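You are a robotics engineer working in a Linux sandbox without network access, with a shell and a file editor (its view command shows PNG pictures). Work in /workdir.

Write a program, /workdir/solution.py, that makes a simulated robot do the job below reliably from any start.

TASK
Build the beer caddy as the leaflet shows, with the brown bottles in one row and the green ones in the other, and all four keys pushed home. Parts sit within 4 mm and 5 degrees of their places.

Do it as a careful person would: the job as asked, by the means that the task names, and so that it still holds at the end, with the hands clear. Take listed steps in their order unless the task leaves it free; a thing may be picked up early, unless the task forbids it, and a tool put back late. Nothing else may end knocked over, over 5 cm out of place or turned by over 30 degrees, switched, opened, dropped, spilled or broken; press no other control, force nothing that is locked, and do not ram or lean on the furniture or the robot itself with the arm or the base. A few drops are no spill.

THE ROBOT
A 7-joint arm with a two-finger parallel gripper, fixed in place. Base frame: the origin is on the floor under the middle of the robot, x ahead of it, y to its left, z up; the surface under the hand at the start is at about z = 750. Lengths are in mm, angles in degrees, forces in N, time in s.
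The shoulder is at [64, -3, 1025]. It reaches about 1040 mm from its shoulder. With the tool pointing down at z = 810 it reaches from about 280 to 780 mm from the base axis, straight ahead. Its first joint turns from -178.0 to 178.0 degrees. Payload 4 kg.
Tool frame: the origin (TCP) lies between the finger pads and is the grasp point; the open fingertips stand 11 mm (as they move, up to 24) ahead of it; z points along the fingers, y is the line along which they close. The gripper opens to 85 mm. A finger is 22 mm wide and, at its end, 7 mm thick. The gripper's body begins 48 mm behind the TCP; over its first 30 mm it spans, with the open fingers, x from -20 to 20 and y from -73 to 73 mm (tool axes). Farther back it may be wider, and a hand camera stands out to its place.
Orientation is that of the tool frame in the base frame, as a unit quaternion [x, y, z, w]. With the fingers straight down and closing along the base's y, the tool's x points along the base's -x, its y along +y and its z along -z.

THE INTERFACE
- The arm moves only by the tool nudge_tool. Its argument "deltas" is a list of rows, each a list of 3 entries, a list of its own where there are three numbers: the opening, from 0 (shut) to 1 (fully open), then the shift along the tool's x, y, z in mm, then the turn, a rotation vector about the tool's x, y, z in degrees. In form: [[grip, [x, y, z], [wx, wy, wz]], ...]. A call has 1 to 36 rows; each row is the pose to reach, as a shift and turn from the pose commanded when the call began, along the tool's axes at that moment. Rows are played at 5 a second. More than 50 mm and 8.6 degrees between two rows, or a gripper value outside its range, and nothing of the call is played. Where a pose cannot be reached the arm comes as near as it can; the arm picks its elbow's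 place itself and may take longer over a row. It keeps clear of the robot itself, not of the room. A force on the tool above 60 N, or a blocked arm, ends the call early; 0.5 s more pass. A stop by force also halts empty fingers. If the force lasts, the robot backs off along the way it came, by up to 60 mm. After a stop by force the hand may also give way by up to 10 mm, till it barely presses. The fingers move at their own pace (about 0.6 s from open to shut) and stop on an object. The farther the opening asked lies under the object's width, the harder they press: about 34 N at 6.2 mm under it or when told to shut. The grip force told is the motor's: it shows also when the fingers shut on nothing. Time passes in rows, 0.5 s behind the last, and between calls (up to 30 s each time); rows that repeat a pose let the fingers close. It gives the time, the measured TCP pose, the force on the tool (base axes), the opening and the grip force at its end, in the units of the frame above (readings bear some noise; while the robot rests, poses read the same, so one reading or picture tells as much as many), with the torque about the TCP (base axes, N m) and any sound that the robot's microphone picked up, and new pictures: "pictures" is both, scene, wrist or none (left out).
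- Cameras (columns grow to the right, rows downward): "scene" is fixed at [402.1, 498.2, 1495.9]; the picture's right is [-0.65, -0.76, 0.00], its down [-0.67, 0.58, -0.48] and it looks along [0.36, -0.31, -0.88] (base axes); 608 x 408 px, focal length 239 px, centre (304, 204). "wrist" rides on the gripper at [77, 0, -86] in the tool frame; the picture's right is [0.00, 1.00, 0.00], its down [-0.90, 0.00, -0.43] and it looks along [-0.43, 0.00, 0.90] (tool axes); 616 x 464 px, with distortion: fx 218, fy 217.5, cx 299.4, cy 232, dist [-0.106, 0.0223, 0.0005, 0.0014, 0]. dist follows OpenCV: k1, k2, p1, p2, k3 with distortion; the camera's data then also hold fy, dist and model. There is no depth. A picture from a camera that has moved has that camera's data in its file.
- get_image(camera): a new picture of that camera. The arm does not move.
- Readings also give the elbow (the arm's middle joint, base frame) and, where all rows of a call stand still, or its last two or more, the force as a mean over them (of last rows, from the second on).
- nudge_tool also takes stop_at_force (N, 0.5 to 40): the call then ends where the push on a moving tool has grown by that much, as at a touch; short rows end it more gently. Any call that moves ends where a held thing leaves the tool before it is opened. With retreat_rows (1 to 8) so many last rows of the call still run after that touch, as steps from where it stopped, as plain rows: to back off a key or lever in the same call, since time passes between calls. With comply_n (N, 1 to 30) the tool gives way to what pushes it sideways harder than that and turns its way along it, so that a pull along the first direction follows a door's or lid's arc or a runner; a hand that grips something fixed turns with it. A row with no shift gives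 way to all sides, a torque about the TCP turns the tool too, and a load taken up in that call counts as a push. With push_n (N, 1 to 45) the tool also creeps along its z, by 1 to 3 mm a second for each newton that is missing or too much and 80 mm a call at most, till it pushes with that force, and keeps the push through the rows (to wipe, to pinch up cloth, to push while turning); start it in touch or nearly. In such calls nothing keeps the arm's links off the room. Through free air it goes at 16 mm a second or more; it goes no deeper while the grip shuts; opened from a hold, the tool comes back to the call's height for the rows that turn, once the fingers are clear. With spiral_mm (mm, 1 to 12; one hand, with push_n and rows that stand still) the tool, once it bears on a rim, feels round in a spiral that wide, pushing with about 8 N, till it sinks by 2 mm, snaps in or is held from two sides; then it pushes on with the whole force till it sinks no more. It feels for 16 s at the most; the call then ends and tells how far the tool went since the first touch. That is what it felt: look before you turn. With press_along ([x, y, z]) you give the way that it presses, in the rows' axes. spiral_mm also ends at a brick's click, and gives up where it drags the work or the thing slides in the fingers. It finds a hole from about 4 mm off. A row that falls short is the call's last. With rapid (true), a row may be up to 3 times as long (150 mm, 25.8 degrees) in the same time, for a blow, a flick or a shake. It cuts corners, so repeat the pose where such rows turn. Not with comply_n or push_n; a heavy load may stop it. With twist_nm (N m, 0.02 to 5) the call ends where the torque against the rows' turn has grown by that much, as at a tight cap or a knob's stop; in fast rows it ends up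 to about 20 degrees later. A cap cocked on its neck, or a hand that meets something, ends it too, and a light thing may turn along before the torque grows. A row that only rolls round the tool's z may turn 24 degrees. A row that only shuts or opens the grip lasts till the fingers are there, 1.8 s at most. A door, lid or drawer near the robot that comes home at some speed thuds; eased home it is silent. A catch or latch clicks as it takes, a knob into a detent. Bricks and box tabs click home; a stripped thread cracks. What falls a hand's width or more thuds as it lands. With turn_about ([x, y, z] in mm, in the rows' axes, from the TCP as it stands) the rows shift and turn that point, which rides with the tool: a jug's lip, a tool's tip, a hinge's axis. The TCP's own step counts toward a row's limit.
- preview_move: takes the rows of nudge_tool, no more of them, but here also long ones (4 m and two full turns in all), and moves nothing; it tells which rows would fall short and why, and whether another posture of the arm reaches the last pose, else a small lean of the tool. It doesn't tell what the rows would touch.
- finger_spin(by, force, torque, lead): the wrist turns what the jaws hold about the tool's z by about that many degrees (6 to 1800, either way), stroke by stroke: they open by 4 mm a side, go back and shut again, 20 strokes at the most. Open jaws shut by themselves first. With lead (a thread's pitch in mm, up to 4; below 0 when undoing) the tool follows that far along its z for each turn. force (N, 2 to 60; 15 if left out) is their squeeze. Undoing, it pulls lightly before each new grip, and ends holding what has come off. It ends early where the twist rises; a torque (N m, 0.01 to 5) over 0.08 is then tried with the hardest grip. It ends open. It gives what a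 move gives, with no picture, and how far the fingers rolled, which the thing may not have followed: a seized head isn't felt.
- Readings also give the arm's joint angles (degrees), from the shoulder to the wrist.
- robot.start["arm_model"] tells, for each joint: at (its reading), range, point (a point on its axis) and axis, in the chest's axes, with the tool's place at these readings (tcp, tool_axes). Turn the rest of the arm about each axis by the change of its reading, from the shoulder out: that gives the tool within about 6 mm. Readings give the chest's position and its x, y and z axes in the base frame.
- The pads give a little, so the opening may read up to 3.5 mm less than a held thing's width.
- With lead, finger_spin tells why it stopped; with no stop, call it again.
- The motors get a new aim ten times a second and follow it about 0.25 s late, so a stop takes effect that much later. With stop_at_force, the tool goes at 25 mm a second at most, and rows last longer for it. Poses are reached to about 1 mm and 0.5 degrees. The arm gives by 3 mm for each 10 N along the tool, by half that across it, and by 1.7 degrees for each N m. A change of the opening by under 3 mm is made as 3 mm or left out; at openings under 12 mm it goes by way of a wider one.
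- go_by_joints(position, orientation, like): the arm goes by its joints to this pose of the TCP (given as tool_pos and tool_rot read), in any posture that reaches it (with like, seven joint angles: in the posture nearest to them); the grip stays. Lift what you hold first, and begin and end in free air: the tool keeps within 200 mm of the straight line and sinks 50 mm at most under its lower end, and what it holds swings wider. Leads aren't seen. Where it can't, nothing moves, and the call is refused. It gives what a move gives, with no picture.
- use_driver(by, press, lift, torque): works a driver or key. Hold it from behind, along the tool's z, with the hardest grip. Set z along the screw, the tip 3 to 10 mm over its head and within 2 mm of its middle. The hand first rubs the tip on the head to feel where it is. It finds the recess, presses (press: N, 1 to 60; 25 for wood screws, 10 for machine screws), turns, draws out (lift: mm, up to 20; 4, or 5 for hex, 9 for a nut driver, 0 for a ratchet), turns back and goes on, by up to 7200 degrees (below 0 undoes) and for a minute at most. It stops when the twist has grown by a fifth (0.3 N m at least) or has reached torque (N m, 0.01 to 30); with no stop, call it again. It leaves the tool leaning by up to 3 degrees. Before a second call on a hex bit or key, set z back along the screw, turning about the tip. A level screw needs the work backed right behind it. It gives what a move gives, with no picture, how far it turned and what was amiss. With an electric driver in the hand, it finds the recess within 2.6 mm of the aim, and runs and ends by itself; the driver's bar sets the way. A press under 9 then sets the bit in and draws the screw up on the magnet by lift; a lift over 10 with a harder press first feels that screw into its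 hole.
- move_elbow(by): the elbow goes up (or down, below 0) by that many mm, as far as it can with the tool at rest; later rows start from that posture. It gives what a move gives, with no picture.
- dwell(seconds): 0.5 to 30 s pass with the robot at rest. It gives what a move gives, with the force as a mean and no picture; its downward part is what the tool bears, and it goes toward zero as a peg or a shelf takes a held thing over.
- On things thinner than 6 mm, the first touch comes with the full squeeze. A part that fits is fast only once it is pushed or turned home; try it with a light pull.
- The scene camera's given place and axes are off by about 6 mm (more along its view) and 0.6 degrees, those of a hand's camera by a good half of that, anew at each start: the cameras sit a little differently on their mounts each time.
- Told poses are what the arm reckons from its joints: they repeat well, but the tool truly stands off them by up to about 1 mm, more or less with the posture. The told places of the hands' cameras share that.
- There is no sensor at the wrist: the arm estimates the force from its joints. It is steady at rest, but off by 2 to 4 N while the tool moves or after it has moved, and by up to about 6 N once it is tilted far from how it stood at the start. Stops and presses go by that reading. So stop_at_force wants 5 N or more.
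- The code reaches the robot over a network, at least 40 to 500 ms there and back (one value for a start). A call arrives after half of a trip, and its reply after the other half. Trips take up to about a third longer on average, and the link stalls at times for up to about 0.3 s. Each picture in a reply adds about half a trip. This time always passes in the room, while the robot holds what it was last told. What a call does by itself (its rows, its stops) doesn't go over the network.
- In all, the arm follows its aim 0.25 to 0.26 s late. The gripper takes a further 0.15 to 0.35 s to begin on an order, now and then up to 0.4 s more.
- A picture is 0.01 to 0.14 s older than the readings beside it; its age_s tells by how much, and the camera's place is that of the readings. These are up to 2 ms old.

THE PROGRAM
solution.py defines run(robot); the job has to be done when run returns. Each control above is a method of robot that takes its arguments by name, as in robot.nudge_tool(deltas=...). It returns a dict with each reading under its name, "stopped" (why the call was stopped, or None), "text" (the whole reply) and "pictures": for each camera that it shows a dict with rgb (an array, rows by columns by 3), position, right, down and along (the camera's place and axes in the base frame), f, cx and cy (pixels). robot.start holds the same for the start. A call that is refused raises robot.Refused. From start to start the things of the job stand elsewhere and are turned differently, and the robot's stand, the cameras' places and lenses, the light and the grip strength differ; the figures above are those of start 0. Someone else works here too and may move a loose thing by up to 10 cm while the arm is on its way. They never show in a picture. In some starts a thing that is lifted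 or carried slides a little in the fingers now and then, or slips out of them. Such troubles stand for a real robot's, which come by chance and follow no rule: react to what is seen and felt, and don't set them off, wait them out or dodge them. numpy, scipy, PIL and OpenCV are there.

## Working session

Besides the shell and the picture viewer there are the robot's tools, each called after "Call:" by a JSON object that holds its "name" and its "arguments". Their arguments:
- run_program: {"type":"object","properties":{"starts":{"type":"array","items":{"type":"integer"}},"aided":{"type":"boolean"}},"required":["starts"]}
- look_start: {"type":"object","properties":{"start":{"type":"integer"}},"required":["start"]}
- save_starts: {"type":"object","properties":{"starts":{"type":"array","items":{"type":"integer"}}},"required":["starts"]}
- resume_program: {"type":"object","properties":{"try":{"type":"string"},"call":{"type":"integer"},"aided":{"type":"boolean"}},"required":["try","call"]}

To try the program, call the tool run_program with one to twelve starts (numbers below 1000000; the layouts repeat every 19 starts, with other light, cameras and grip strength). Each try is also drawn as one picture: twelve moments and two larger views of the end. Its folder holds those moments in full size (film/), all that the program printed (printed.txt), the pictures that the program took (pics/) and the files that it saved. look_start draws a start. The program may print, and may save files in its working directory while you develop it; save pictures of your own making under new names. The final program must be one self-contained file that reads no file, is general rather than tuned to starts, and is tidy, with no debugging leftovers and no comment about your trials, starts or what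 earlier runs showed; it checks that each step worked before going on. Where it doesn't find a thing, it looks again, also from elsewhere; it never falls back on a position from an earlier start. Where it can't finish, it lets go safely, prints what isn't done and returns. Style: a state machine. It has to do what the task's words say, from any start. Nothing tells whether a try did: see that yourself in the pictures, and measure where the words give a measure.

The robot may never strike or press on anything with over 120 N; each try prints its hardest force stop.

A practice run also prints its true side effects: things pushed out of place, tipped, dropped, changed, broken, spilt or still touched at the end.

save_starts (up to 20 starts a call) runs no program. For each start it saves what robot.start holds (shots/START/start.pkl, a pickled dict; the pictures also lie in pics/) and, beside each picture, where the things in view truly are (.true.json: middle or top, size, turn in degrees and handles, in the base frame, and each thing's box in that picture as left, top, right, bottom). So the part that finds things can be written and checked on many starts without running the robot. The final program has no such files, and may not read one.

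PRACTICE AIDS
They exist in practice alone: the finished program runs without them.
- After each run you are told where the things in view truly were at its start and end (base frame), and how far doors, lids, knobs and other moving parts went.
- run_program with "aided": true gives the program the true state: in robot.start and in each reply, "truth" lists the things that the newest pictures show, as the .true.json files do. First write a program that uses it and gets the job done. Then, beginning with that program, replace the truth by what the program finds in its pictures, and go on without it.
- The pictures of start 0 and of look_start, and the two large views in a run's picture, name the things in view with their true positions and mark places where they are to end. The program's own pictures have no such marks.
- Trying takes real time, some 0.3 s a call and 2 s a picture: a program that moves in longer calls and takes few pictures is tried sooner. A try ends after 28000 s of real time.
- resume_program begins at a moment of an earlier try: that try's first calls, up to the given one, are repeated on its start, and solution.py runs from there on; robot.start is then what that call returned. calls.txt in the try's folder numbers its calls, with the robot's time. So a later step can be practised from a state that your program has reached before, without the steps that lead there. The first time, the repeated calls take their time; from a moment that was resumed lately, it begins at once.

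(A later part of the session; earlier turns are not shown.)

```bash
cd /workdir && cat src/e_find.py
```

```text
# ---------------------------------------------------------------- finding things

class Chart:
    """Level maps of the table's surroundings, as a set of views shows them."""

    def __init__(self, views, low=(190, -750), high=(1050, 750), cell=3.0):
        self.views, self.low, self.cell = views, np.array(low, float), cell
        self.grid = np.stack(np.meshgrid(np.arange(low[0], high[0], cell), np.arange(low[1], high[1], cell)), -1)
        self.maps = {}

    def level(self, colour, z):
        if (colour, z) not in self.maps:
            points = np.dstack([self.grid, np.full(self.grid.shape[:2], z)])
            self.maps[colour, z] = evidence(self.views, colour, points, 0.04 * len(self.views)).astype(np.float32)
        return self.maps[colour, z]

    def match(self, pattern, yaw=0.0):
        """The pattern's score at each cell. A pattern lists (colour, height, weight, points in x and y)."""
        score = 0.0
        for colour, z, weight, points in pattern:
            cells = np.round(points[:, :2] @ turn(z=yaw)[:2, :2].T / self.cell).astype(int)
            half = np.abs(cells).max()
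            kernel = np.zeros((2 * half + 1, 2 * half + 1), np.float32)
            np.add.at(kernel, (cells[:, 1] + half, cells[:, 0] + half), weight / len(cells))
            score = score + cv2.filter2D(self.level(colour, z), -1, kernel, borderType=cv2.BORDER_CONSTANT)
        return score

    def peaks(self, pattern, yaws=(0.0,), count=1, apart=40.0):
        """The best places of a pattern: (score, x, y, yaw)."""
        scores = np.array([self.match(pattern, yaw) for yaw in yaws])
        best, found = scores.max(0), []
        for _ in range(count):
            row, column = np.unravel_index(best.argmax(), best.shape)
            found.append((best[row, column], *self.grid[row, column], yaws[scores[:, row, column].argmax()]))
            best[norm(self.grid - self.grid[row, column]) < apart] = -9
        return found


def outline_pattern(colour, placed, z, base, rim=12.0):
    """The cut through some shapes at a height has the colour, and a rim round it hasn't."""
    points = box(np.arange(-200, 201, 3), np.arange(-200, 201, 3), [z])
    distance = np.min([shape.distance(carry(inv(T), points)) for shape, T in placed], 0)
    return [(colour, base + z, 1.0, points[distance < 0.1]),
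            (colour, base + z, -1.0, points[(distance > 3) & (distance < 3 + rim)])]


def carry_all(poses, points):
    return points @ poses[:, :3, :3].transpose(0, 2, 1) + poses[:, None, :3, 3]


class Block:
    """A box of one material. Its spots lie all over it, each with its share of a face along that face's normal."""

    def __init__(self, colour, worth, centre, size, count):
        self.colour, self.centre, self.half = colour, np.array(centre, float), np.array(size) / 2
        steps = (np.arange(count) + 0.5) / count - 0.5
        spots = np.vstack([np.roll(box((-0.5, 0.5), steps, steps), axis, 1) for axis in range(3)])
        self.spots, self.areas = self.centre + spots * size, worth * np.trunc(2 * spots) * np.prod(size) / size / count ** 2

    def hides(self, points, sights):
        """For each line of sight, which of the points lie behind the box."""
        ends = [(self.centre + side * self.half - points) / (sights[:, None] + 1e-9) for side in (1, -1)]
        return np.maximum(np.minimum(*ends).max(2), 0) < np.maximum(*ends).min(2)


KEY_HEAD = np.array([0.0, 0.0, 33.0])
KEY_BLOCKS = Block("orange", 1.0, KEY_HEAD, (14, 22, 22), 4), Block("shank", 0.6, (0, 0, 11.5), (13, 9, 21.5), 3)


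def key_likeness(views, poses):
    """The area of a key's outline that has its colours, less the area that hasn't, in units of its head."""
    total, weight = 0.0, 0.1
    for view in views:
        sight = view.eye - carry(poses[0], KEY_HEAD)
        sights = sight / norm(sight) @ poses[:, :3, :3]
        shown = sample(view.unmasked, view.pixels(carry(poses[0], KEY_BLOCKS[0].spots))).mean() ** 2
        for block, other in (KEY_BLOCKS, KEY_BLOCKS[::-1]) if shown > 0.1 else ():
            pixels = view.pixels(carry_all(poses, block.spots))
            agreement = (2 * view.tint(block.colour, pixels) - 1) * sample(view.unmasked, pixels)
            areas = np.maximum(sights @ block.areas.T, 0) * ~other.hides(block.spots, sights)
            total = total + shown * np.sum(agreement * areas, 1) / 550
        weight += shown
    return total / weight + np.zeros(len(poses))


def panel_likeness(views, kind, poses):
    """The area of a panel's outline that has its colour, less the area that hasn't, in units of its face."""
    (colour, points), = kind.marks
    size, placed, total = kind.shape.high - kind.shape.low, carry_all(poses, points), 0.0
    for view in views:
        sights, shown = view.eye - placed.mean(1), view.sees(placed.reshape(-1, 3), view.hiding).reshape(len(poses), -1)
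        facing = np.abs(sights[:, None] @ poses[:, :3, :3])[:, 0] @ (size.min() / size) / norm(sights)
        total = total + facing * np.mean((1.5 * view.tint(colour, view.pixels(placed)) - 0.5) * shown, 1)
    return total / len(views) - np.maximum(TABLE - placed[..., 2], 0).mean(1) / 20


def likeness(views, kind, poses):
    """For each pose of a part, how well its marks show their colours (up to 1)."""
    poses = np.asarray(poses).reshape(-1, 4, 4)
    if kind not in BOTTLES:
        return key_likeness(views, poses) if kind is key_kind else panel_likeness(views, kind, poses)
    total = 0.0
    for colour, points in kind.marks:
        total = total + evidence(views, colour, carry_all(poses, points)).mean(1) * len(points)
    return total / sum(len(points) for _, points in kind.marks)


def poses_from(values):
    poses = np.tile(np.eye(4), (len(values), 1, 1))
    poses[:, :3, :3], poses[:, :3, 3] = Rotation.from_rotvec(values[:, 3:], degrees=True).as_matrix(), values[:, :3]
    return poses


def settle(views, kind, pose, leeway, tries=150):
    """Varies a pose along and about the base axes till the part's colours agree best."""
    pivot = shift(*carry(pose, KEY_HEAD if kind is key_kind else kind.shape.centre))
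    chance = np.random.default_rng(0)
    mean, spread = np.zeros(6), np.array(leeway, float)
    for _ in range(5):
        values = mean + spread * chance.standard_normal((tries, 6))
        best = values[np.argsort(-likeness(views, kind, pivot @ poses_from(values) @ inv(pivot) @ pose))[:tries // 12]]
        mean, spread = best.mean(0), np.minimum(1.2 * best.std(0), spread)
    pose = pivot @ screw(mean) @ inv(pivot) @ pose
    return likeness(views, kind, pose)[0], pose


def fit_pose(views, placed, pose, leeway, others=(), reaches=(5, 3, 2, 2)):
    """Fits a rigid group of shapes by its edges, shifting and turning it along and about the base axes."""
    pivot = shift(*carry(pose @ placed[0][1], placed[0][0].centre))
    free = np.flatnonzero(leeway)

    def moved(values):
        full = np.zeros(6)
        full[free] = values
        return pivot @ screw(full) @ inv(pivot) @ pose

    fit = fit_edges(views, lambda values, _: [(shape, moved(values) @ T) for shape, T in placed],
                    np.array(leeway, float)[free], reaches, others, group=len(placed))
    fit.pose = moved(fit.values)
    return fit


def level_leeway(mm, degrees):
    return mm, mm, 0, 0, 0, degrees


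def alone(shape):
    return [(shape, np.eye(4))]


def calibrate(views, floor, reaches, others=()):
    """Finds the correction of the camera's place together with the floor's pose. Returns that pose."""
    def moved(values):
        return floor @ flat(values[6], values[7], 0, values[8])

    fit = fit_edges(views, lambda values, _: [(FLOOR, moved(values))], (5, 5, 5, 0.6, 0.6, 0.6, 5, 5, 4), reaches, others,
                    mount=lambda values: screw(values[:6]), start=np.r_[unscrew(views[0].camera.mount), 0, 0, 0])
    return moved(fit.values) if fit.share > 0.3 else None


def spot_floor(chart):
    score, x, y, yaw = chart.peaks(outline_pattern("wood", alone(FLOOR), 25, TABLE), np.arange(0, 180, 4))[0]
    return flat(x, y, TABLE, yaw) if score > 0.4 else None


def find_rack(chart):
    panels = [(kind.shape, T) for kind, T in RACK_SLOTS]
    pale = [(kind.shape, T) for kind, T in RACK_SLOTS if kind is not side_kind]
    base = TABLE + BOARD
    pattern = outline_pattern("bright", pale[:3], 50, base, 20) + outline_pattern("bright", pale[3:], 200, base, 30)
    pattern.append(("table", base, -1.0, box((-150, -135, 135, 150), np.arange(-190, 20, 10), [0])))
    pattern.append(("table", base, 1.0, box((-175, 175), np.arange(-190, 60, 10), [0])))
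    score, x, y, yaw = chart.peaks(pattern, np.arange(-45, 46, 3))[0]
    fit = max((fit_pose(chart.views, panels + alone(RACK), flat(x, y, base, yaw) @ shift(y=across), level_leeway(5, 3), (),
                        (6, 4, 3, 2)) for across in (0, 5, -5, 10, -10)), key=lambda fit: fit.merit)
    return fit.pose if score > 0.7 and fit.share > 0.35 else None


def find_tray(chart):
    base = TABLE + BOARD
    xs, ys = np.arange(-150, 151, 10), np.arange(-70, 181, 10)
    pattern = outline_pattern("wood", alone(Shape(TRAY.solids[1:5])), 23, base) + [
        ("table", base, -1.0, np.vstack([box(xs, (-72, 182), [0]), box((-150, 150), ys, [0])])),
        ("table", base, 1.0, np.vstack([box(xs, (-90, 200), [0]), box((-168, 168), ys, [0])]))]
    score, x, y, yaw = chart.peaks(pattern, np.arange(-45, 46, 3))[0]
    fit = max((fit_pose(chart.views, alone(TRAY), flat(x + dx, y + dy, base, yaw), level_leeway(4, 3), (), (4, 3, 2, 2))
               for dx, dy in ((0, 0), (5, 0), (-5, 0), (0, 5), (0, -5))), key=lambda fit: fit.merit)
    return fit.pose if score > 0.5 and fit.share > 0.3 else None


def find_leaflet(chart):
    def band(z, xs):
        return box(xs, [LEAFLET_SLOPE * z], [0])

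    wide = np.arange(-200, 201, 10)
    pattern = [("white", TABLE + 12, 1.0, band(12, wide)), ("white", TABLE, -1.0, box(wide, (-8, -16), [0])),
               ("white", TABLE + 220, 0.5, band(220, wide)), ("white", TABLE + 120, 1.0, band(120, (-202, -190, 190, 202))),
               ("white", TABLE + 120, -1.0, band(120, (-230, -220, 220, 230)))]
    score, x, y, yaw = chart.peaks(pattern, np.arange(-140, -39, 2))[0]
    return flat(x, y, TABLE, yaw) if score > 1.0 else None


def find_table(chart):
    """The room over the table's top."""
    green = cv2.morphologyEx((chart.level("table", TABLE) > 0.6).astype(np.uint8), cv2.MORPH_OPEN, np.ones((7, 7)))
    outline = cv2.approxPolyDP(cv2.convexHull(cv2.findNonZero(green)), 1.0, True)[:, 0] * chart.cell + chart.low
    return Shape([np.array([(x, y, z) for x, y in outline for z in (0, 2 * TABLE)])])


def lying(kind, centre, yaw, roll=0.0):
    """A bottle or key on its side, with its head or neck along yaw."""
    return shift(*centre) @ turn(z=yaw) @ turn(y=90) @ turn(z=roll) @ shift(*-kind.shape.centre)


def refit_bottle(views, kind, pose, others=()):
    if tilt_of(pose) < 45:
        return fit_pose(views, alone(BOTTLE), pose, (4, 4, 0, 0, 0, 0), others, (4, 3, 2, 2))
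    return fit_pose(views, alone(BOTTLE), pose, (5, 5, 4, 4, 4, 4), others, (6, 4, 3, 2))


def find_bottles(chart, world, kind, count):
    """Poses of up to `count` loose bottles of a kind, standing or lying."""
    (glass, _), (cap, _) = kind.marks
    views, starts = chart.views, []
    standing = [(cap, TABLE + 195, 1.0, circle(7, 0)), (cap, TABLE + 195, -0.7, circle(24, 0)),
                (glass, TABLE + 150, 0.7, circle(6, 0)), (glass, TABLE + 70, 0.7, circle(15, 0))]
    for _, x, y, _ in chart.peaks(standing, count=count + 3):
        starts.append(settle(views, kind, shift(x, y, world.ground((x, y, 0))), (4, 4, 0, 0, 0, 0), tries=60)[1])
    on_its_side = outline_pattern(glass, [(BOTTLE, lying(kind, (0, 0, 0), 0))], 0, TABLE + 30)
    for _, x, y, yaw in chart.peaks(on_its_side, np.arange(0, 360, 10), 3, 70):
        starts.append(settle(views, kind, lying(kind, (x, y, world.ground((x, y, 0)) + 27.6), yaw), (3, 3, 3, 3, 3, 3))[1])
    offers = []
    for start in starts:
        fit = refit_bottle(views, kind, start)
        if world.table.distance(carry(fit.pose, [BOTTLE.centre]))[0] < 0:
            offers.append((np.sqrt(likeness(views, kind, fit.pose)[0]) * (min(fit.share, fit.count / 400) - 0.25), fit.pose))
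    found, axis = [], box([0], [0], np.arange(20, 181, 10))
    taken = [(t.shape, t.pose) for t in world.built()] + world.fixtures()
    for score, pose in sorted(offers, key=lambda offer: -offer[0]):
        free = all(shape.distance(carry(inv(T) @ pose, axis)).min() > 4 for shape, T in taken + found)
        if score > 0.11 and free and len(found) < count:
            found.append((BOTTLE, pose))
    return [pose for _, pose in found]


def fit_key(views, world, head):
    """Tries the ways a key can rest or lean near a point, and returns the best score and pose."""
    ground, offers = world.ground(head), []
    others = [(shape, T) for shape, T in world.bodies() if shape is not KEY]
    rests = [(np.eye(4), ground + 33, 180), (turn(y=90), ground + 7, 360), (turn(x=90), ground + 11, 360),
             (turn(x=180), ground + 11, 180)]
    if ground > TABLE and norm(carry(world.tray, SOCKETS)[:, :2] - head[:2]).min() < 12:
        rests[0] = np.eye(4), ground + SOCKET_TOP + 11, 180

    def offer(start, search, leeway, handicap):
        fit = fit_pose(views, alone(KEY), settle(views, key_kind, start, search)[1], leeway, others, (2, 1.5))
        gap = Space([(shape, T) for shape, T in others if shape is not TRAY or handicap]).clearance(carry(fit.pose, KEY.surface), 9)
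        handicap += 0.04 * max(0, -1 - gap, (gap - 2) * (handicap > 0)) + 0.1 * (fit.pose[2, 2] < -0.7)
        offers.append((0.7 * likeness(views, key_kind, fit.pose)[0] + 0.5 * fit.share - handicap, fit.pose))

    def orange_spot(heights):
        around, lump = box(np.arange(-14, 15, 2), np.arange(-14, 15, 2), heights), box((-6, 6), (-6, 6), (-6, 6))
        spots = around + (head[0], head[1], 0)
        return spots[(evidence(views, "orange", spots[:, None] + lump).mean(1) - 0.004 * norm(around[:, :2])).argmax()]

    for rest, z, period in rests:
        x, y, _ = orange_spot([z])
        tried = [flat(x + dx, y + dy, z, yaw) @ rest @ shift(*-KEY_HEAD)
                 for yaw in range(0, period, 15) for dx in (-2, 0, 2) for dy in (-2, 0, 2)]
        offer(tried[likeness(views, key_kind, tried).argmax()], level_leeway(1.5, 8), level_leeway(1.5, 6), 0.0)
    turns = poses_from(np.c_[np.zeros((1500, 3)), Rotation.random(1500, 0).as_rotvec(degrees=True)])
    tried = shift(*orange_spot(np.arange(TABLE + 7, ground + 40, 2))) @ turns @ shift(*-KEY_HEAD)
    leaning = [*tried[np.argsort(-likeness(views, key_kind, tried))[:5]]]
    for start in leaning + [pose for _, pose in sorted(offers, key=lambda offer: -offer[0])[:3]]:
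        offer(start, (2, 2, 3, 12, 12, 12), (1.5, 1.5, 1.5, 6, 6, 6), 0.07)
    return max(offers, key=lambda offer: offer[0])


def find_keys(chart, world, count, known):
    """Poses of up to `count` loose keys. The orange spots are looked at and, while keys are missing, the faint ones
< truncated lines 283-383 >
... = agreement(values)
        return values[0], 0.45 + score[0] / (weight[0] + 1)

    def follow(self, view):
        """How the part has moved since the last look, whether that was a slide, and the share of its edges that the
        picture bears out. A slide goes downward, as that was at some time since the part was taken."""
        self.note_down(view)
        low, high = min(self.downs), max(self.downs)

        def cost(moves):
            length, way, swivel = norm(moves[:, :2]), np.arctan2(*moves.T[:2]), moves[:, 2] / self.looseness
            aside = length * np.sin(np.minimum(np.abs(way - np.clip(way, low, high)), np.pi / 2))
            return 1.7 * np.log1p((length ** 2 + swivel ** 2) / 0.3) + 0.5 * (aside / (0.4 + 0.07 * length)) ** 2 + swivel ** 2 / 50

        length, way, swivel = box(np.arange(0, 26, 0.6), np.linspace(low, high, 1 + int((high - low) / 0.2)),
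                                  np.arange(-8 * self.looseness, 8 * self.looseness, 0.4)).T
        before = self.values
        moves = np.vstack([np.c_[length * np.sin(way), length * np.cos(way), swivel], [before[::2]] * 30])
        self.values, share = self.locate(view, moves, lambda moves: np.minimum(cost(moves - before[::2]), cost(moves) + 2))
        slid = norm((self.values - before)[::2]) > 1.2
        if not slid:
            self.values[::2] = before[::2]
        return self.pose(self.values) @ inv(self.pose(before)), slid, share


def fit_with_caddy(views, world, thing, place, leeway, starts=((0, 0, 0, 0, 0, 0),), pushes=(), sways=()):
    """Fits six values of a part, whose pose is place(values, view, caddy, sway), together with the caddy's pose, the
    handle's sway and the lean of each end. Of several starts for the part, and for how far the caddy or the
    handle was pushed along its length, the one that the pictures bear out best wins."""
    built = [t for t in world.built() if t is not thing and t.kind not in BOTTLES]
    ends, others = world.built(end_kind), world.bodies(built + [thing])

    def caddy(values):
        return levelled(world.floor.pose) @ flat(*values[6:10]), world.sway + values[10]

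    def layout(values, view):
        pose, sway = caddy(values)
        leans = {end: turn(x=lean) for end, lean in zip(ends, values[11:])}
        return [(thing.shape, place(values[:6], view, pose, sway))] + [
            (t.shape, pose @ swayed(t.seat, sway) @ leans.get(t, np.eye(4))) for t in built]

    def fit_from(part, push=0, sway=0):
        start = np.r_[part, push, 0, 0, 0, sway, np.zeros(len(ends))]
        fit = fit_edges(views, lambda values, view: layout(values + start, view),
                        np.r_[leeway, 3, 3, 0.5, 1.5, 2, [0.3] * len(ends)], (6, 4, 3, 2, 2), others)
        fit.values = fit.values + start
        fit.caddy, fit.sway = caddy(fit.values)
        fit.merit -= (5 + norm(start)) * start.any()
        return fit

    fits = [fit_from(start) for start in starts] + [fit_from(starts[0], push) for push in pushes]
    if any(t.kind is handle_kind for t in built):
        fits += [fit_from(starts[0], 0, sway) for sway in sways]
    return max(fits, key=lambda fit: fit.merit)


def fit_hold(view, world, thing, held, leeway, pushes=()):
    """Fits a part's pose in the hand, close to where it is thought to be."""
    fit = fit_with_caddy([view], world, thing, lambda values, *_: view.tool @ screw(values) @ held,
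                         leeway * np.array([1.5, 0.3, 1.2, 0.2, 0.6, 0.3]), pushes=pushes, sways=(3, -3, *pushes))
    fit.held = screw(fit.values[:6]) @ held
    return fit


def fit_swing(view, world, thing, held, hinge):
    """Searches widely for the pose of a panel in the hand. An end hangs nearly upright, and may have slid down."""
    def fit_from(start):
        def placed(values):
            return hinge @ screw(values) @ inv(hinge) @ start

        fit = fit_edges([view], lambda values, _: [(thing.shape, view.tool @ placed(values))], (3, 0.7, 3, 1, 3, 1),
                        (4, 3, 2, 2), others)
        fit.held = placed(fit.values)
        fit.merit -= (tilt_of(view.tool @ fit.held) / 8) ** 2 if hanging else 2 * apart(thing.shape, fit.held, held)
        return fit

    others, hanging = world.bodies([thing]), thing.kind is end_kind
    moves = box([0], [0], range(-180, 180, 3)) if hanging else box(range(-15, 16, 5), range(-15, 16, 5), range(-12, 13, 4))
    starts = [hinge @ shift(x, 0, z) @ turn(y=swivel) @ inv(hinge) @ held for x, z, swivel in moves]
    if hanging:
        slides = box([0], (-5, 0, 5), range(-20, 1, 5))
        starts = [T @ shift(*slide) for T in starts if tilt_of(view.tool @ T) < 45 for slide in slides]
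    return max(map(fit_from, starts), key=lambda fit: fit.merit)


def fit_seat(views, world, thing, along):
    """Fits how far a part is off its seat, in the caddy's axes; it may have stopped short on its way along a direction.
    The fit's `error` is that as a share of what the task allows."""
    def place(values, _, caddy, sway):
        seat = swayed(thing.seat, world.sway if thing.kind is handle_kind else sway)
        pivot = shift(*carry(seat, thing.shape.centre))
        return caddy @ pivot @ screw(values) @ inv(pivot) @ seat

    shortfalls = (0, 3, -3, 6, -6, 10, -10) if thing.kind is handle_kind else (0, 4, 8, 14, 22, 30)
    starts = [np.r_[-short * along, 0, 0, 0] for short in shortfalls]
    starts += [np.array([0, -12.5 * side, -2.5, 27 * side, 0, 0]) for side in (1, -1) if thing.kind is long_kind]
    fit = fit_with_caddy(views, world, thing, place, (2, 2, 2, 1.5, 1.5, 1.5), starts, sways=(3, -3, 6, -6, 9, -9))
    fit.pose = place(fit.values[:6], None, fit.caddy, fit.sway)
    fit.error = max(norm(fit.values[:3]) / 4, norm(fit.values[3:6]) / 5)
    if thing.kind is handle_kind:
        fit.error = max(norm(fit.values[1:3]) / 4, norm(fit.values[3:6]) / 3)
    return fit


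def locate_caddy(chart, world):
    """Finds what is built so far, where it was or elsewhere."""
    placed = [(t.shape, swayed(t.seat, world.sway)) for t in world.built() if t.kind not in BOTTLES]
    others, before = world.bodies(world.things), levelled(world.floor.pose)
    pattern = outline_pattern("wood", alone(FLOOR), 25, TABLE) if len(placed) < 5 else []
    for z in (100, 200) if len(placed) > 1 else ():
        pattern += outline_pattern("bright", [(END, t.seat) for t in world.built(end_kind)], z, TABLE, 25)
    spots = chart.peaks(pattern, np.arange(0, 360 if len(placed) == 2 else 180, 4), 3)
    starts = [before] + [flat(x, y, TABLE, yaw + spin) for _, x, y, yaw in spots for spin in (0, 180)]
    fits = [fit_pose(chart.views, placed, T, level_leeway(4, 3), others, (8, 6, 4, 3, 2)) for T in starts
            if len(placed) == 1 or abs(wrap(yaw_of(T) - yaw_of(before))) < 90]
    best = max(fits, key=lambda fit: fit.share)
    if best.share > 0.3:
        world.set_caddy(min((best.pose @ spin for spin in floor_kind.symmetries),
                            key=lambda T: abs(wrap(yaw_of(T) - yaw_of(before)))))
    return best.share > 0.3


def refit_board(views, world, shape, pose):
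    """The pose of the rack or the tray, which may have been pushed a little."""
    others = [body for body in world.bodies() if body[0] is not shape]
    fits = [fit_pose(views, alone(shape), pose @ shift(x, y), level_leeway(3, 1.5), others, (4, 3, 2))
            for x, y in ((0, 0), (0, 7), (0, -7), (0, 14), (0, -14), (10, 0), (-10, 0))]
    best = max(fits, key=lambda fit: fit.merit)
    return best.pose if best.share > 0.4 else pose


def fit_panel(views, world, thing, poses):
    """The best fit of a panel or the handle from some poses. Its `score` also asks that it rests on something, and
    lies in nothing."""
    others, fits = world.bodies([thing]), []
    space = Space(others)
    for pose in poses:
        fit = fit_pose(views, alone(thing.shape), pose, [5] * 6, others)
        gap = space.clearance(carry(fit.pose, thing.shape.surface), 20)
        core = carry(fit.pose, thing.kind.marks[0][1])
        sunk = np.any([shape.distance(carry(back, core)) < -1 for shape, back in space.bodies], 0).mean()
        fit.score = (fit.share - 0.4) * np.sqrt(fit.count / max(fit.share, 0.01)) / 10 - 0.02 * max(0, abs(gap) - 2) - 3 * sunk
        fits.append(fit)
    return max(fits, key=lambda fit: fit.score)


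def colour_views(views, world, thing):
    """The views without the room round the table, and without what might be taken for a panel."""
    colours = thing.kind.marks[0][0], "pale" * (thing.kind is end_kind)
    alike = [t for t in world.things if t.kind in BOTTLES + (floor_kind,) or t.kind.marks[0][0] in colours]
    masked = [(t.shape, t.pose) for t in alike if t is not thing] + [(LEAFLET, world.leaflet)] * (world.leaflet is not None)
    top = world.table.corners * (1, 1, 0) + TABLE * UP
    return [view.ignoring(masked, [(t.shape, t.pose) for t in world.things if t not in alike], top) for view in views]


def panel_starts(views, world, thing):
    """Some poses in which a panel's outline has its colour: near its last pose, and where most of that colour is."""
    kind, views, chance = thing.kind, colour_views(views, world, thing), np.random.default_rng(len(views))
    chart, peaks, spots = Chart(views, thing.middle[:2] - 350, thing.middle[:2] + 350, 5.0), [], []
    for z in TABLE + np.arange(10, 100, 20):
        pattern = [(kind.marks[0][0], z, 1.0, np.vstack([circle(8, 0), circle(20, 0)]))]
        peaks += [(score, np.array([x, y, z])) for score, x, y, _ in chart.peaks(pattern, count=4, apart=80)]
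    for _, spot in sorted(peaks, key=lambda peak: -peak[0]):
        if len(spots) < 3 and world.table.distance(spot[None])[0] < 0 and all(norm(spot - other) > 70 for other in spots):
            spots.append(spot)

    centred, count = shift(*-kind.shape.centre), 1500
    groups = [(thing.middle, thing.pose @ inv(centred) @ poses_from(chance.normal(0, (20, 25, 8, 25, 3, 6), (count, 6))))]
    for spot in spots:
        places = spot + chance.normal(0, (0.2, 0.2, 0.1), (count, 3)) * kind.shape.radius
        groups.append((spot, poses_from(np.c_[places, Rotation.random(count, 0).as_rotvec(degrees=True)])))
    offers, starts = [], []
    for spot, middles in groups:
        near, tried = [view for view in views if view.frames(view.pixels(spot))], middles @ centred
        for pose in tried[np.argsort(-likeness(near, kind, tried))[:3]] if near else ():
            offers.append(settle(near, kind, settle(near, kind, pose, [10] * 6, 100)[1], [4] * 6, 100)[1])
    for pose in sorted(offers, key=lambda pose: -likeness(views, kind, pose)[0]):
        if len(starts) < 5 and all(apart(kind.shape, pose, other) > 8 for other in starts):
            starts.append(pose)
    return starts


def groped(views, world, thing, pose):
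    """Climbs from a rough pose of a panel to one that the pictures bear out better, by wide fits from all round it."""
    chance, middle, others = np.random.default_rng(0), shift(*thing.shape.centre), world.bodies([thing])
    for _ in range(3):
        around = pose @ middle @ poses_from(chance.normal(0, (10, 10, 10, 6, 6, 6), (10, 6))) @ inv(middle)
        fits = [fit_pose(views, alone(thing.shape), T, [12] * 6, others, (14, 10, 7, 5, 3, 2)) for T in [pose, *around]]
        pose = max(fits, key=lambda fit: fit.share).pose
    return pose


def find_panel(views, world, thing):
    """The best fit of a loose panel or of the handle, wherever it has come to lie."""
    def polished(fit):
        better = fit_panel(views, world, thing, [fit.pose @ change for change in changes])
        return polished(better) if better.score > fit.score + 0.05 else better

    middle, top = shift(*thing.shape.centre), shift(z=thing.shape.high[2])
    rolls = [middle @ turn(x=roll) @ inv(middle) for roll in ((0, 45, 90, 135) if thing.kind is handle_kind else (0, 180))]
    changes = (rolls + [shift(x=side * x) for x in range(6, 43, 6) for side in (1, -1)] + [shift(z=8), shift(z=-8)]
               + [edge @ turn(x=lean) @ inv(edge) for edge in (np.eye(4), top) for lean in (8, -8, 16, -16)])
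    best = polished(fit_panel(views, world, thing, [thing.pose]))
    if best.share < 0.78 or best.score < 1:
        rough = panel_starts(views, world, thing)
        starts = [best.pose] + [pose @ roll for pose in rough for roll in rolls]
        starts += [thing.pose @ shift(y=y) @ turn(x=lean) for y in range(-36, 37, 8) for lean in (0, 20, -20)]
        best = polished(fit_panel(views, world, thing, starts))
        for pose in rough[:3]:
            if thing.strayed and best.share < 0.6:
                best = polished(fit_panel(views, world, thing, [best.pose, groped(views, world, thing, pose)]))
    best.pose = max(best.pose, world.lowered(thing.shape, best.pose), key=lambda pose: pose[2, 3])
    return best


def check_panels(views, world, handled):
    """Finds the rack, the tray and the loose panels anew. Returns the panels that may not be as they were, which
    goes for the part that was `handled` last."""
    rack, tray = refit_board(views, world, RACK, world.rack), refit_board(views, world, TRAY, world.tray)
    for thing in world.panels():
        if not thing.strayed:
            thing.pose = (tray @ inv(world.tray) if thing.kind is handle_kind else rack @ inv(world.rack)) @ thing.pose
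    world.rack, world.tray = rack, tray
    strays = []
    for thing in sorted(world.panels(), key=lambda t: t is not handled):
        level = fit_pose(views, alone(thing.shape), thing.pose, level_leeway(2, 0.5), world.bodies([thing]), (3, 2, 2))
        free = fit_panel(views, world, thing, [thing.pose])
        if thing is handled or level.share < 0.52 or free.share > level.share + 0.08 and apart(thing.shape, free.pose, thing.pose) > 7:
            fit = find_panel(views, world, thing)
            if thing is handled or fit.score > 0.6:
                thing.pose, thing.strayed = fit.pose, True
                strays.append(thing)
    return strays


def take_stock(chart, world):
    """Finds the loose bottles and keys anew. One that is where it was stays the same thing."""
    def enter(kind, poses):
        for pose in poses:
            thing = Thing(kind, pose)
            thing = next((t for t in before if t.kind is kind and norm(t.middle - thing.middle) < 5), thing)
            thing.pose = pose
            world.things.append(thing)

    before = world.small()
    world.things = [t for t in world.things if t not in before]
    for kind in BOTTLES:
        enter(kind, find_bottles(chart, world, kind, 3 - len(world.built(kind))))
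    hiding = [(t.shape, t.pose) for t in world.things if t.kind in BOTTLES]
    hiding += [(LEAFLET, world.leaflet)] * (world.leaflet is not None)
    uncovered = Chart([view.ignoring(hiding) for view in chart.views])
    enter(key_kind, find_keys(uncovered, world, 4 - len(world.built(key_kind)), [t.pose for t in before if t.kind is key_kind]))
```

```bash
cd /workdir && OMP_NUM_THREADS=1 python3 show.py 033.76 84 89 99 s=2 c=2 both pad=20 && cat src/b_parts.py | head -70
```

```text
# ---------------------------------------------------------------- the parts
# Each part stands on its origin, with x along its length and z up.

def frame(xs, ys, zs, hole_xs, hole_ys):
    """A flat box with an upright hole."""
    return [box((xs[0], hole_xs[0]), ys, zs), box((hole_xs[1], xs[1]), ys, zs),
            box(hole_xs, (ys[0], hole_ys[0]), zs), box(hole_xs, (hole_ys[1], ys[1]), zs)]


def tapered(x0, x1, ys, zs, bevel):
    return np.vstack([box([x0], ys, zs), box([x1], (ys[0] + bevel, ys[1] - bevel), (zs[0] + bevel, zs[1] - bevel))])


FLOOR = Shape(
    mirrored([box((-96, 96), (3.5, 62), (14, 26)), box((-96, 96), (44, 60), (0, 14))], 1)
    + [box((-96, 96), (-3.5, 3.5), (14, 21))]
    + mirrored(frame((96, 133), (-30, 30), (14, 26), (108, 123), (-5.5, 5.5))
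               + [tapered(133, 136, (-30, 30), (14, 26), 2)], 0))

END = Shape(
    [box((-30.5, 30.5), (-6, 6), (0, 13.5)), box((-30.5, 30.5), (-6, 6), (26.5, 75))]
    + mirrored([box((30.5, 86), (-6, 6), (0, 75)),
                plate([(72.5, 75), (86, 75), (86, 115), (74.5, 115), (72.5, 113)], 12),
                plate([(0, 75), (62.5, 75), (62.5, 113), (60.5, 115), (0, 115)], 12),
                plate([(11.5, 115), (56, 115), (27, 260), (19, 268), (11.5, 268)], 12)], 0)
    + [box((-11.5, 11.5), (-6, 6), (115, 237.6)), box((-11.5, 11.5), (-6, 6), (254.6, 268))])
SIDE = Shape([box((-122, 122), (-4.5, 4.5), (40, 80)), box((-95.5, 95.5), (-4.5, 4.5), (0, 40))]
             + mirrored([box((108.5, 122), (-4.5, 4.5), (0, 40))], 0))
LONG = Shape([np.vstack([box((-95, 95), (-3, 3), (3, 35)), box((-93, 93), (-1.5, 1.5), [0])]),
              plate([(-28.5, 35), (28.5, 35), (28.5, 63), (26.5, 65), (-26.5, 65), (-28.5, 63)], 6)]
             + mirrored([plate([(35.5, 35), (95, 35), (95, 65), (37.5, 65), (35.5, 63)], 6)], 0))
SHORT = Shape([box((-62, 62), (-3, 3), (30, 60))]
              + mirrored([plate([(3.5, 30), (62, 30), (62, 2), (60, 0), (5.5, 0), (3.5, 2)], 6)], 0))
HANDLE = Shape([box((-108, 108), (-11, 11), (0, 16))]
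               + mirrored([box((108, 123), (5.5, 11), (0, 16)), box((108, 123), (-11, -5.5), (0, 16)),
                           box((123, 133), (-11, 11), (0, 16)), tapered(133, 136, (-11, 11), (0, 16), 2)], 0))
KEY = Shape([np.vstack([box((-6.7, 6.7), (-5, 5), [22]), box((-7, 7), (-5, 5), [2.5]), box((-5, 5), (-3, 3), [0])]),
             box((-7, 7), (-11, 11), (22, 44))], 2.0)
BOTTLE = Round([(27.6, 0, 27.6, 105), (27.6, 105, 13, 150), (13, 150, 13, 186), (14, 186, 14, 191)],
               [(27.6, 0), (14, 191)])
BOTTLE_CLOSE_UP = Round(BOTTLE.cones, [(27.6, 0), (27.6, 105), (14, 186), (14, 191)])

RACK_PITCH = 44.0
RACK = Shape([box((-159.5, 159.5), (-195, 65), (-BOARD, 0))]
             + [box((x - reach, x + reach), (RACK_PITCH * row + side * (half + 0.5), RACK_PITCH * row + side * (half + 8)), (0, top))
                for x, row, half, reach, top in ((-80, 1, 3, 45, 16), (80, 1, 3, 45, 16), (0, 0, 3, 65, 16), (0, -1, 4.5, 65, 16),
                                                 (0, -2, 4.5, 65, 16), (0, -3, 6, 65, 22), (0, -4, 6, 65, 22)) for side in (1, -1)])
SOCKETS = np.array([(x, -54.0, 0.0) for x in (-120, -40, 40, 120)])
SOCKET_TOP = 24.0
TRAY = Shape([box((-158, 158), (-80, 190), (-BOARD, 0))]
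             + [box((x - 11.5, x + 11.5), (y - 14, y + 14), (0, SOCKET_TOP)) for x, y, _ in SOCKETS]
             + mirrored([box((65, 75), (-19, 19), (0, 12))] + mirrored([box((65, 75), (11.5, 19), (12, 26))], 1), 0))
LEAFLET_SLOPE = 0.65
LEAFLET = Shape([box((-213, 213), (-3, 200), (0, 6)),
                 np.vstack([box((-213, 213), (-3, 170), [0]), box((-213, 213), (158, 170), [252])])])
PEDESTAL = Shape([box((-150, 150), (-110, 110), (0, 1100))])


# ---------------------------------------------------------------- the hand (tool frame)

def fingertip(opening):
    """How far the fingertips stand ahead of the TCP."""
    return -32.8 + np.sqrt(57.5 ** 2 - (opening / 2 - 5.5) ** 2)


def link(a, b, radius, half_width):
    """A bar between two points in y and z."""
    ends = np.vstack([circle(radius, 0, 6)[:, :2] + end for end in (a, b)])
```

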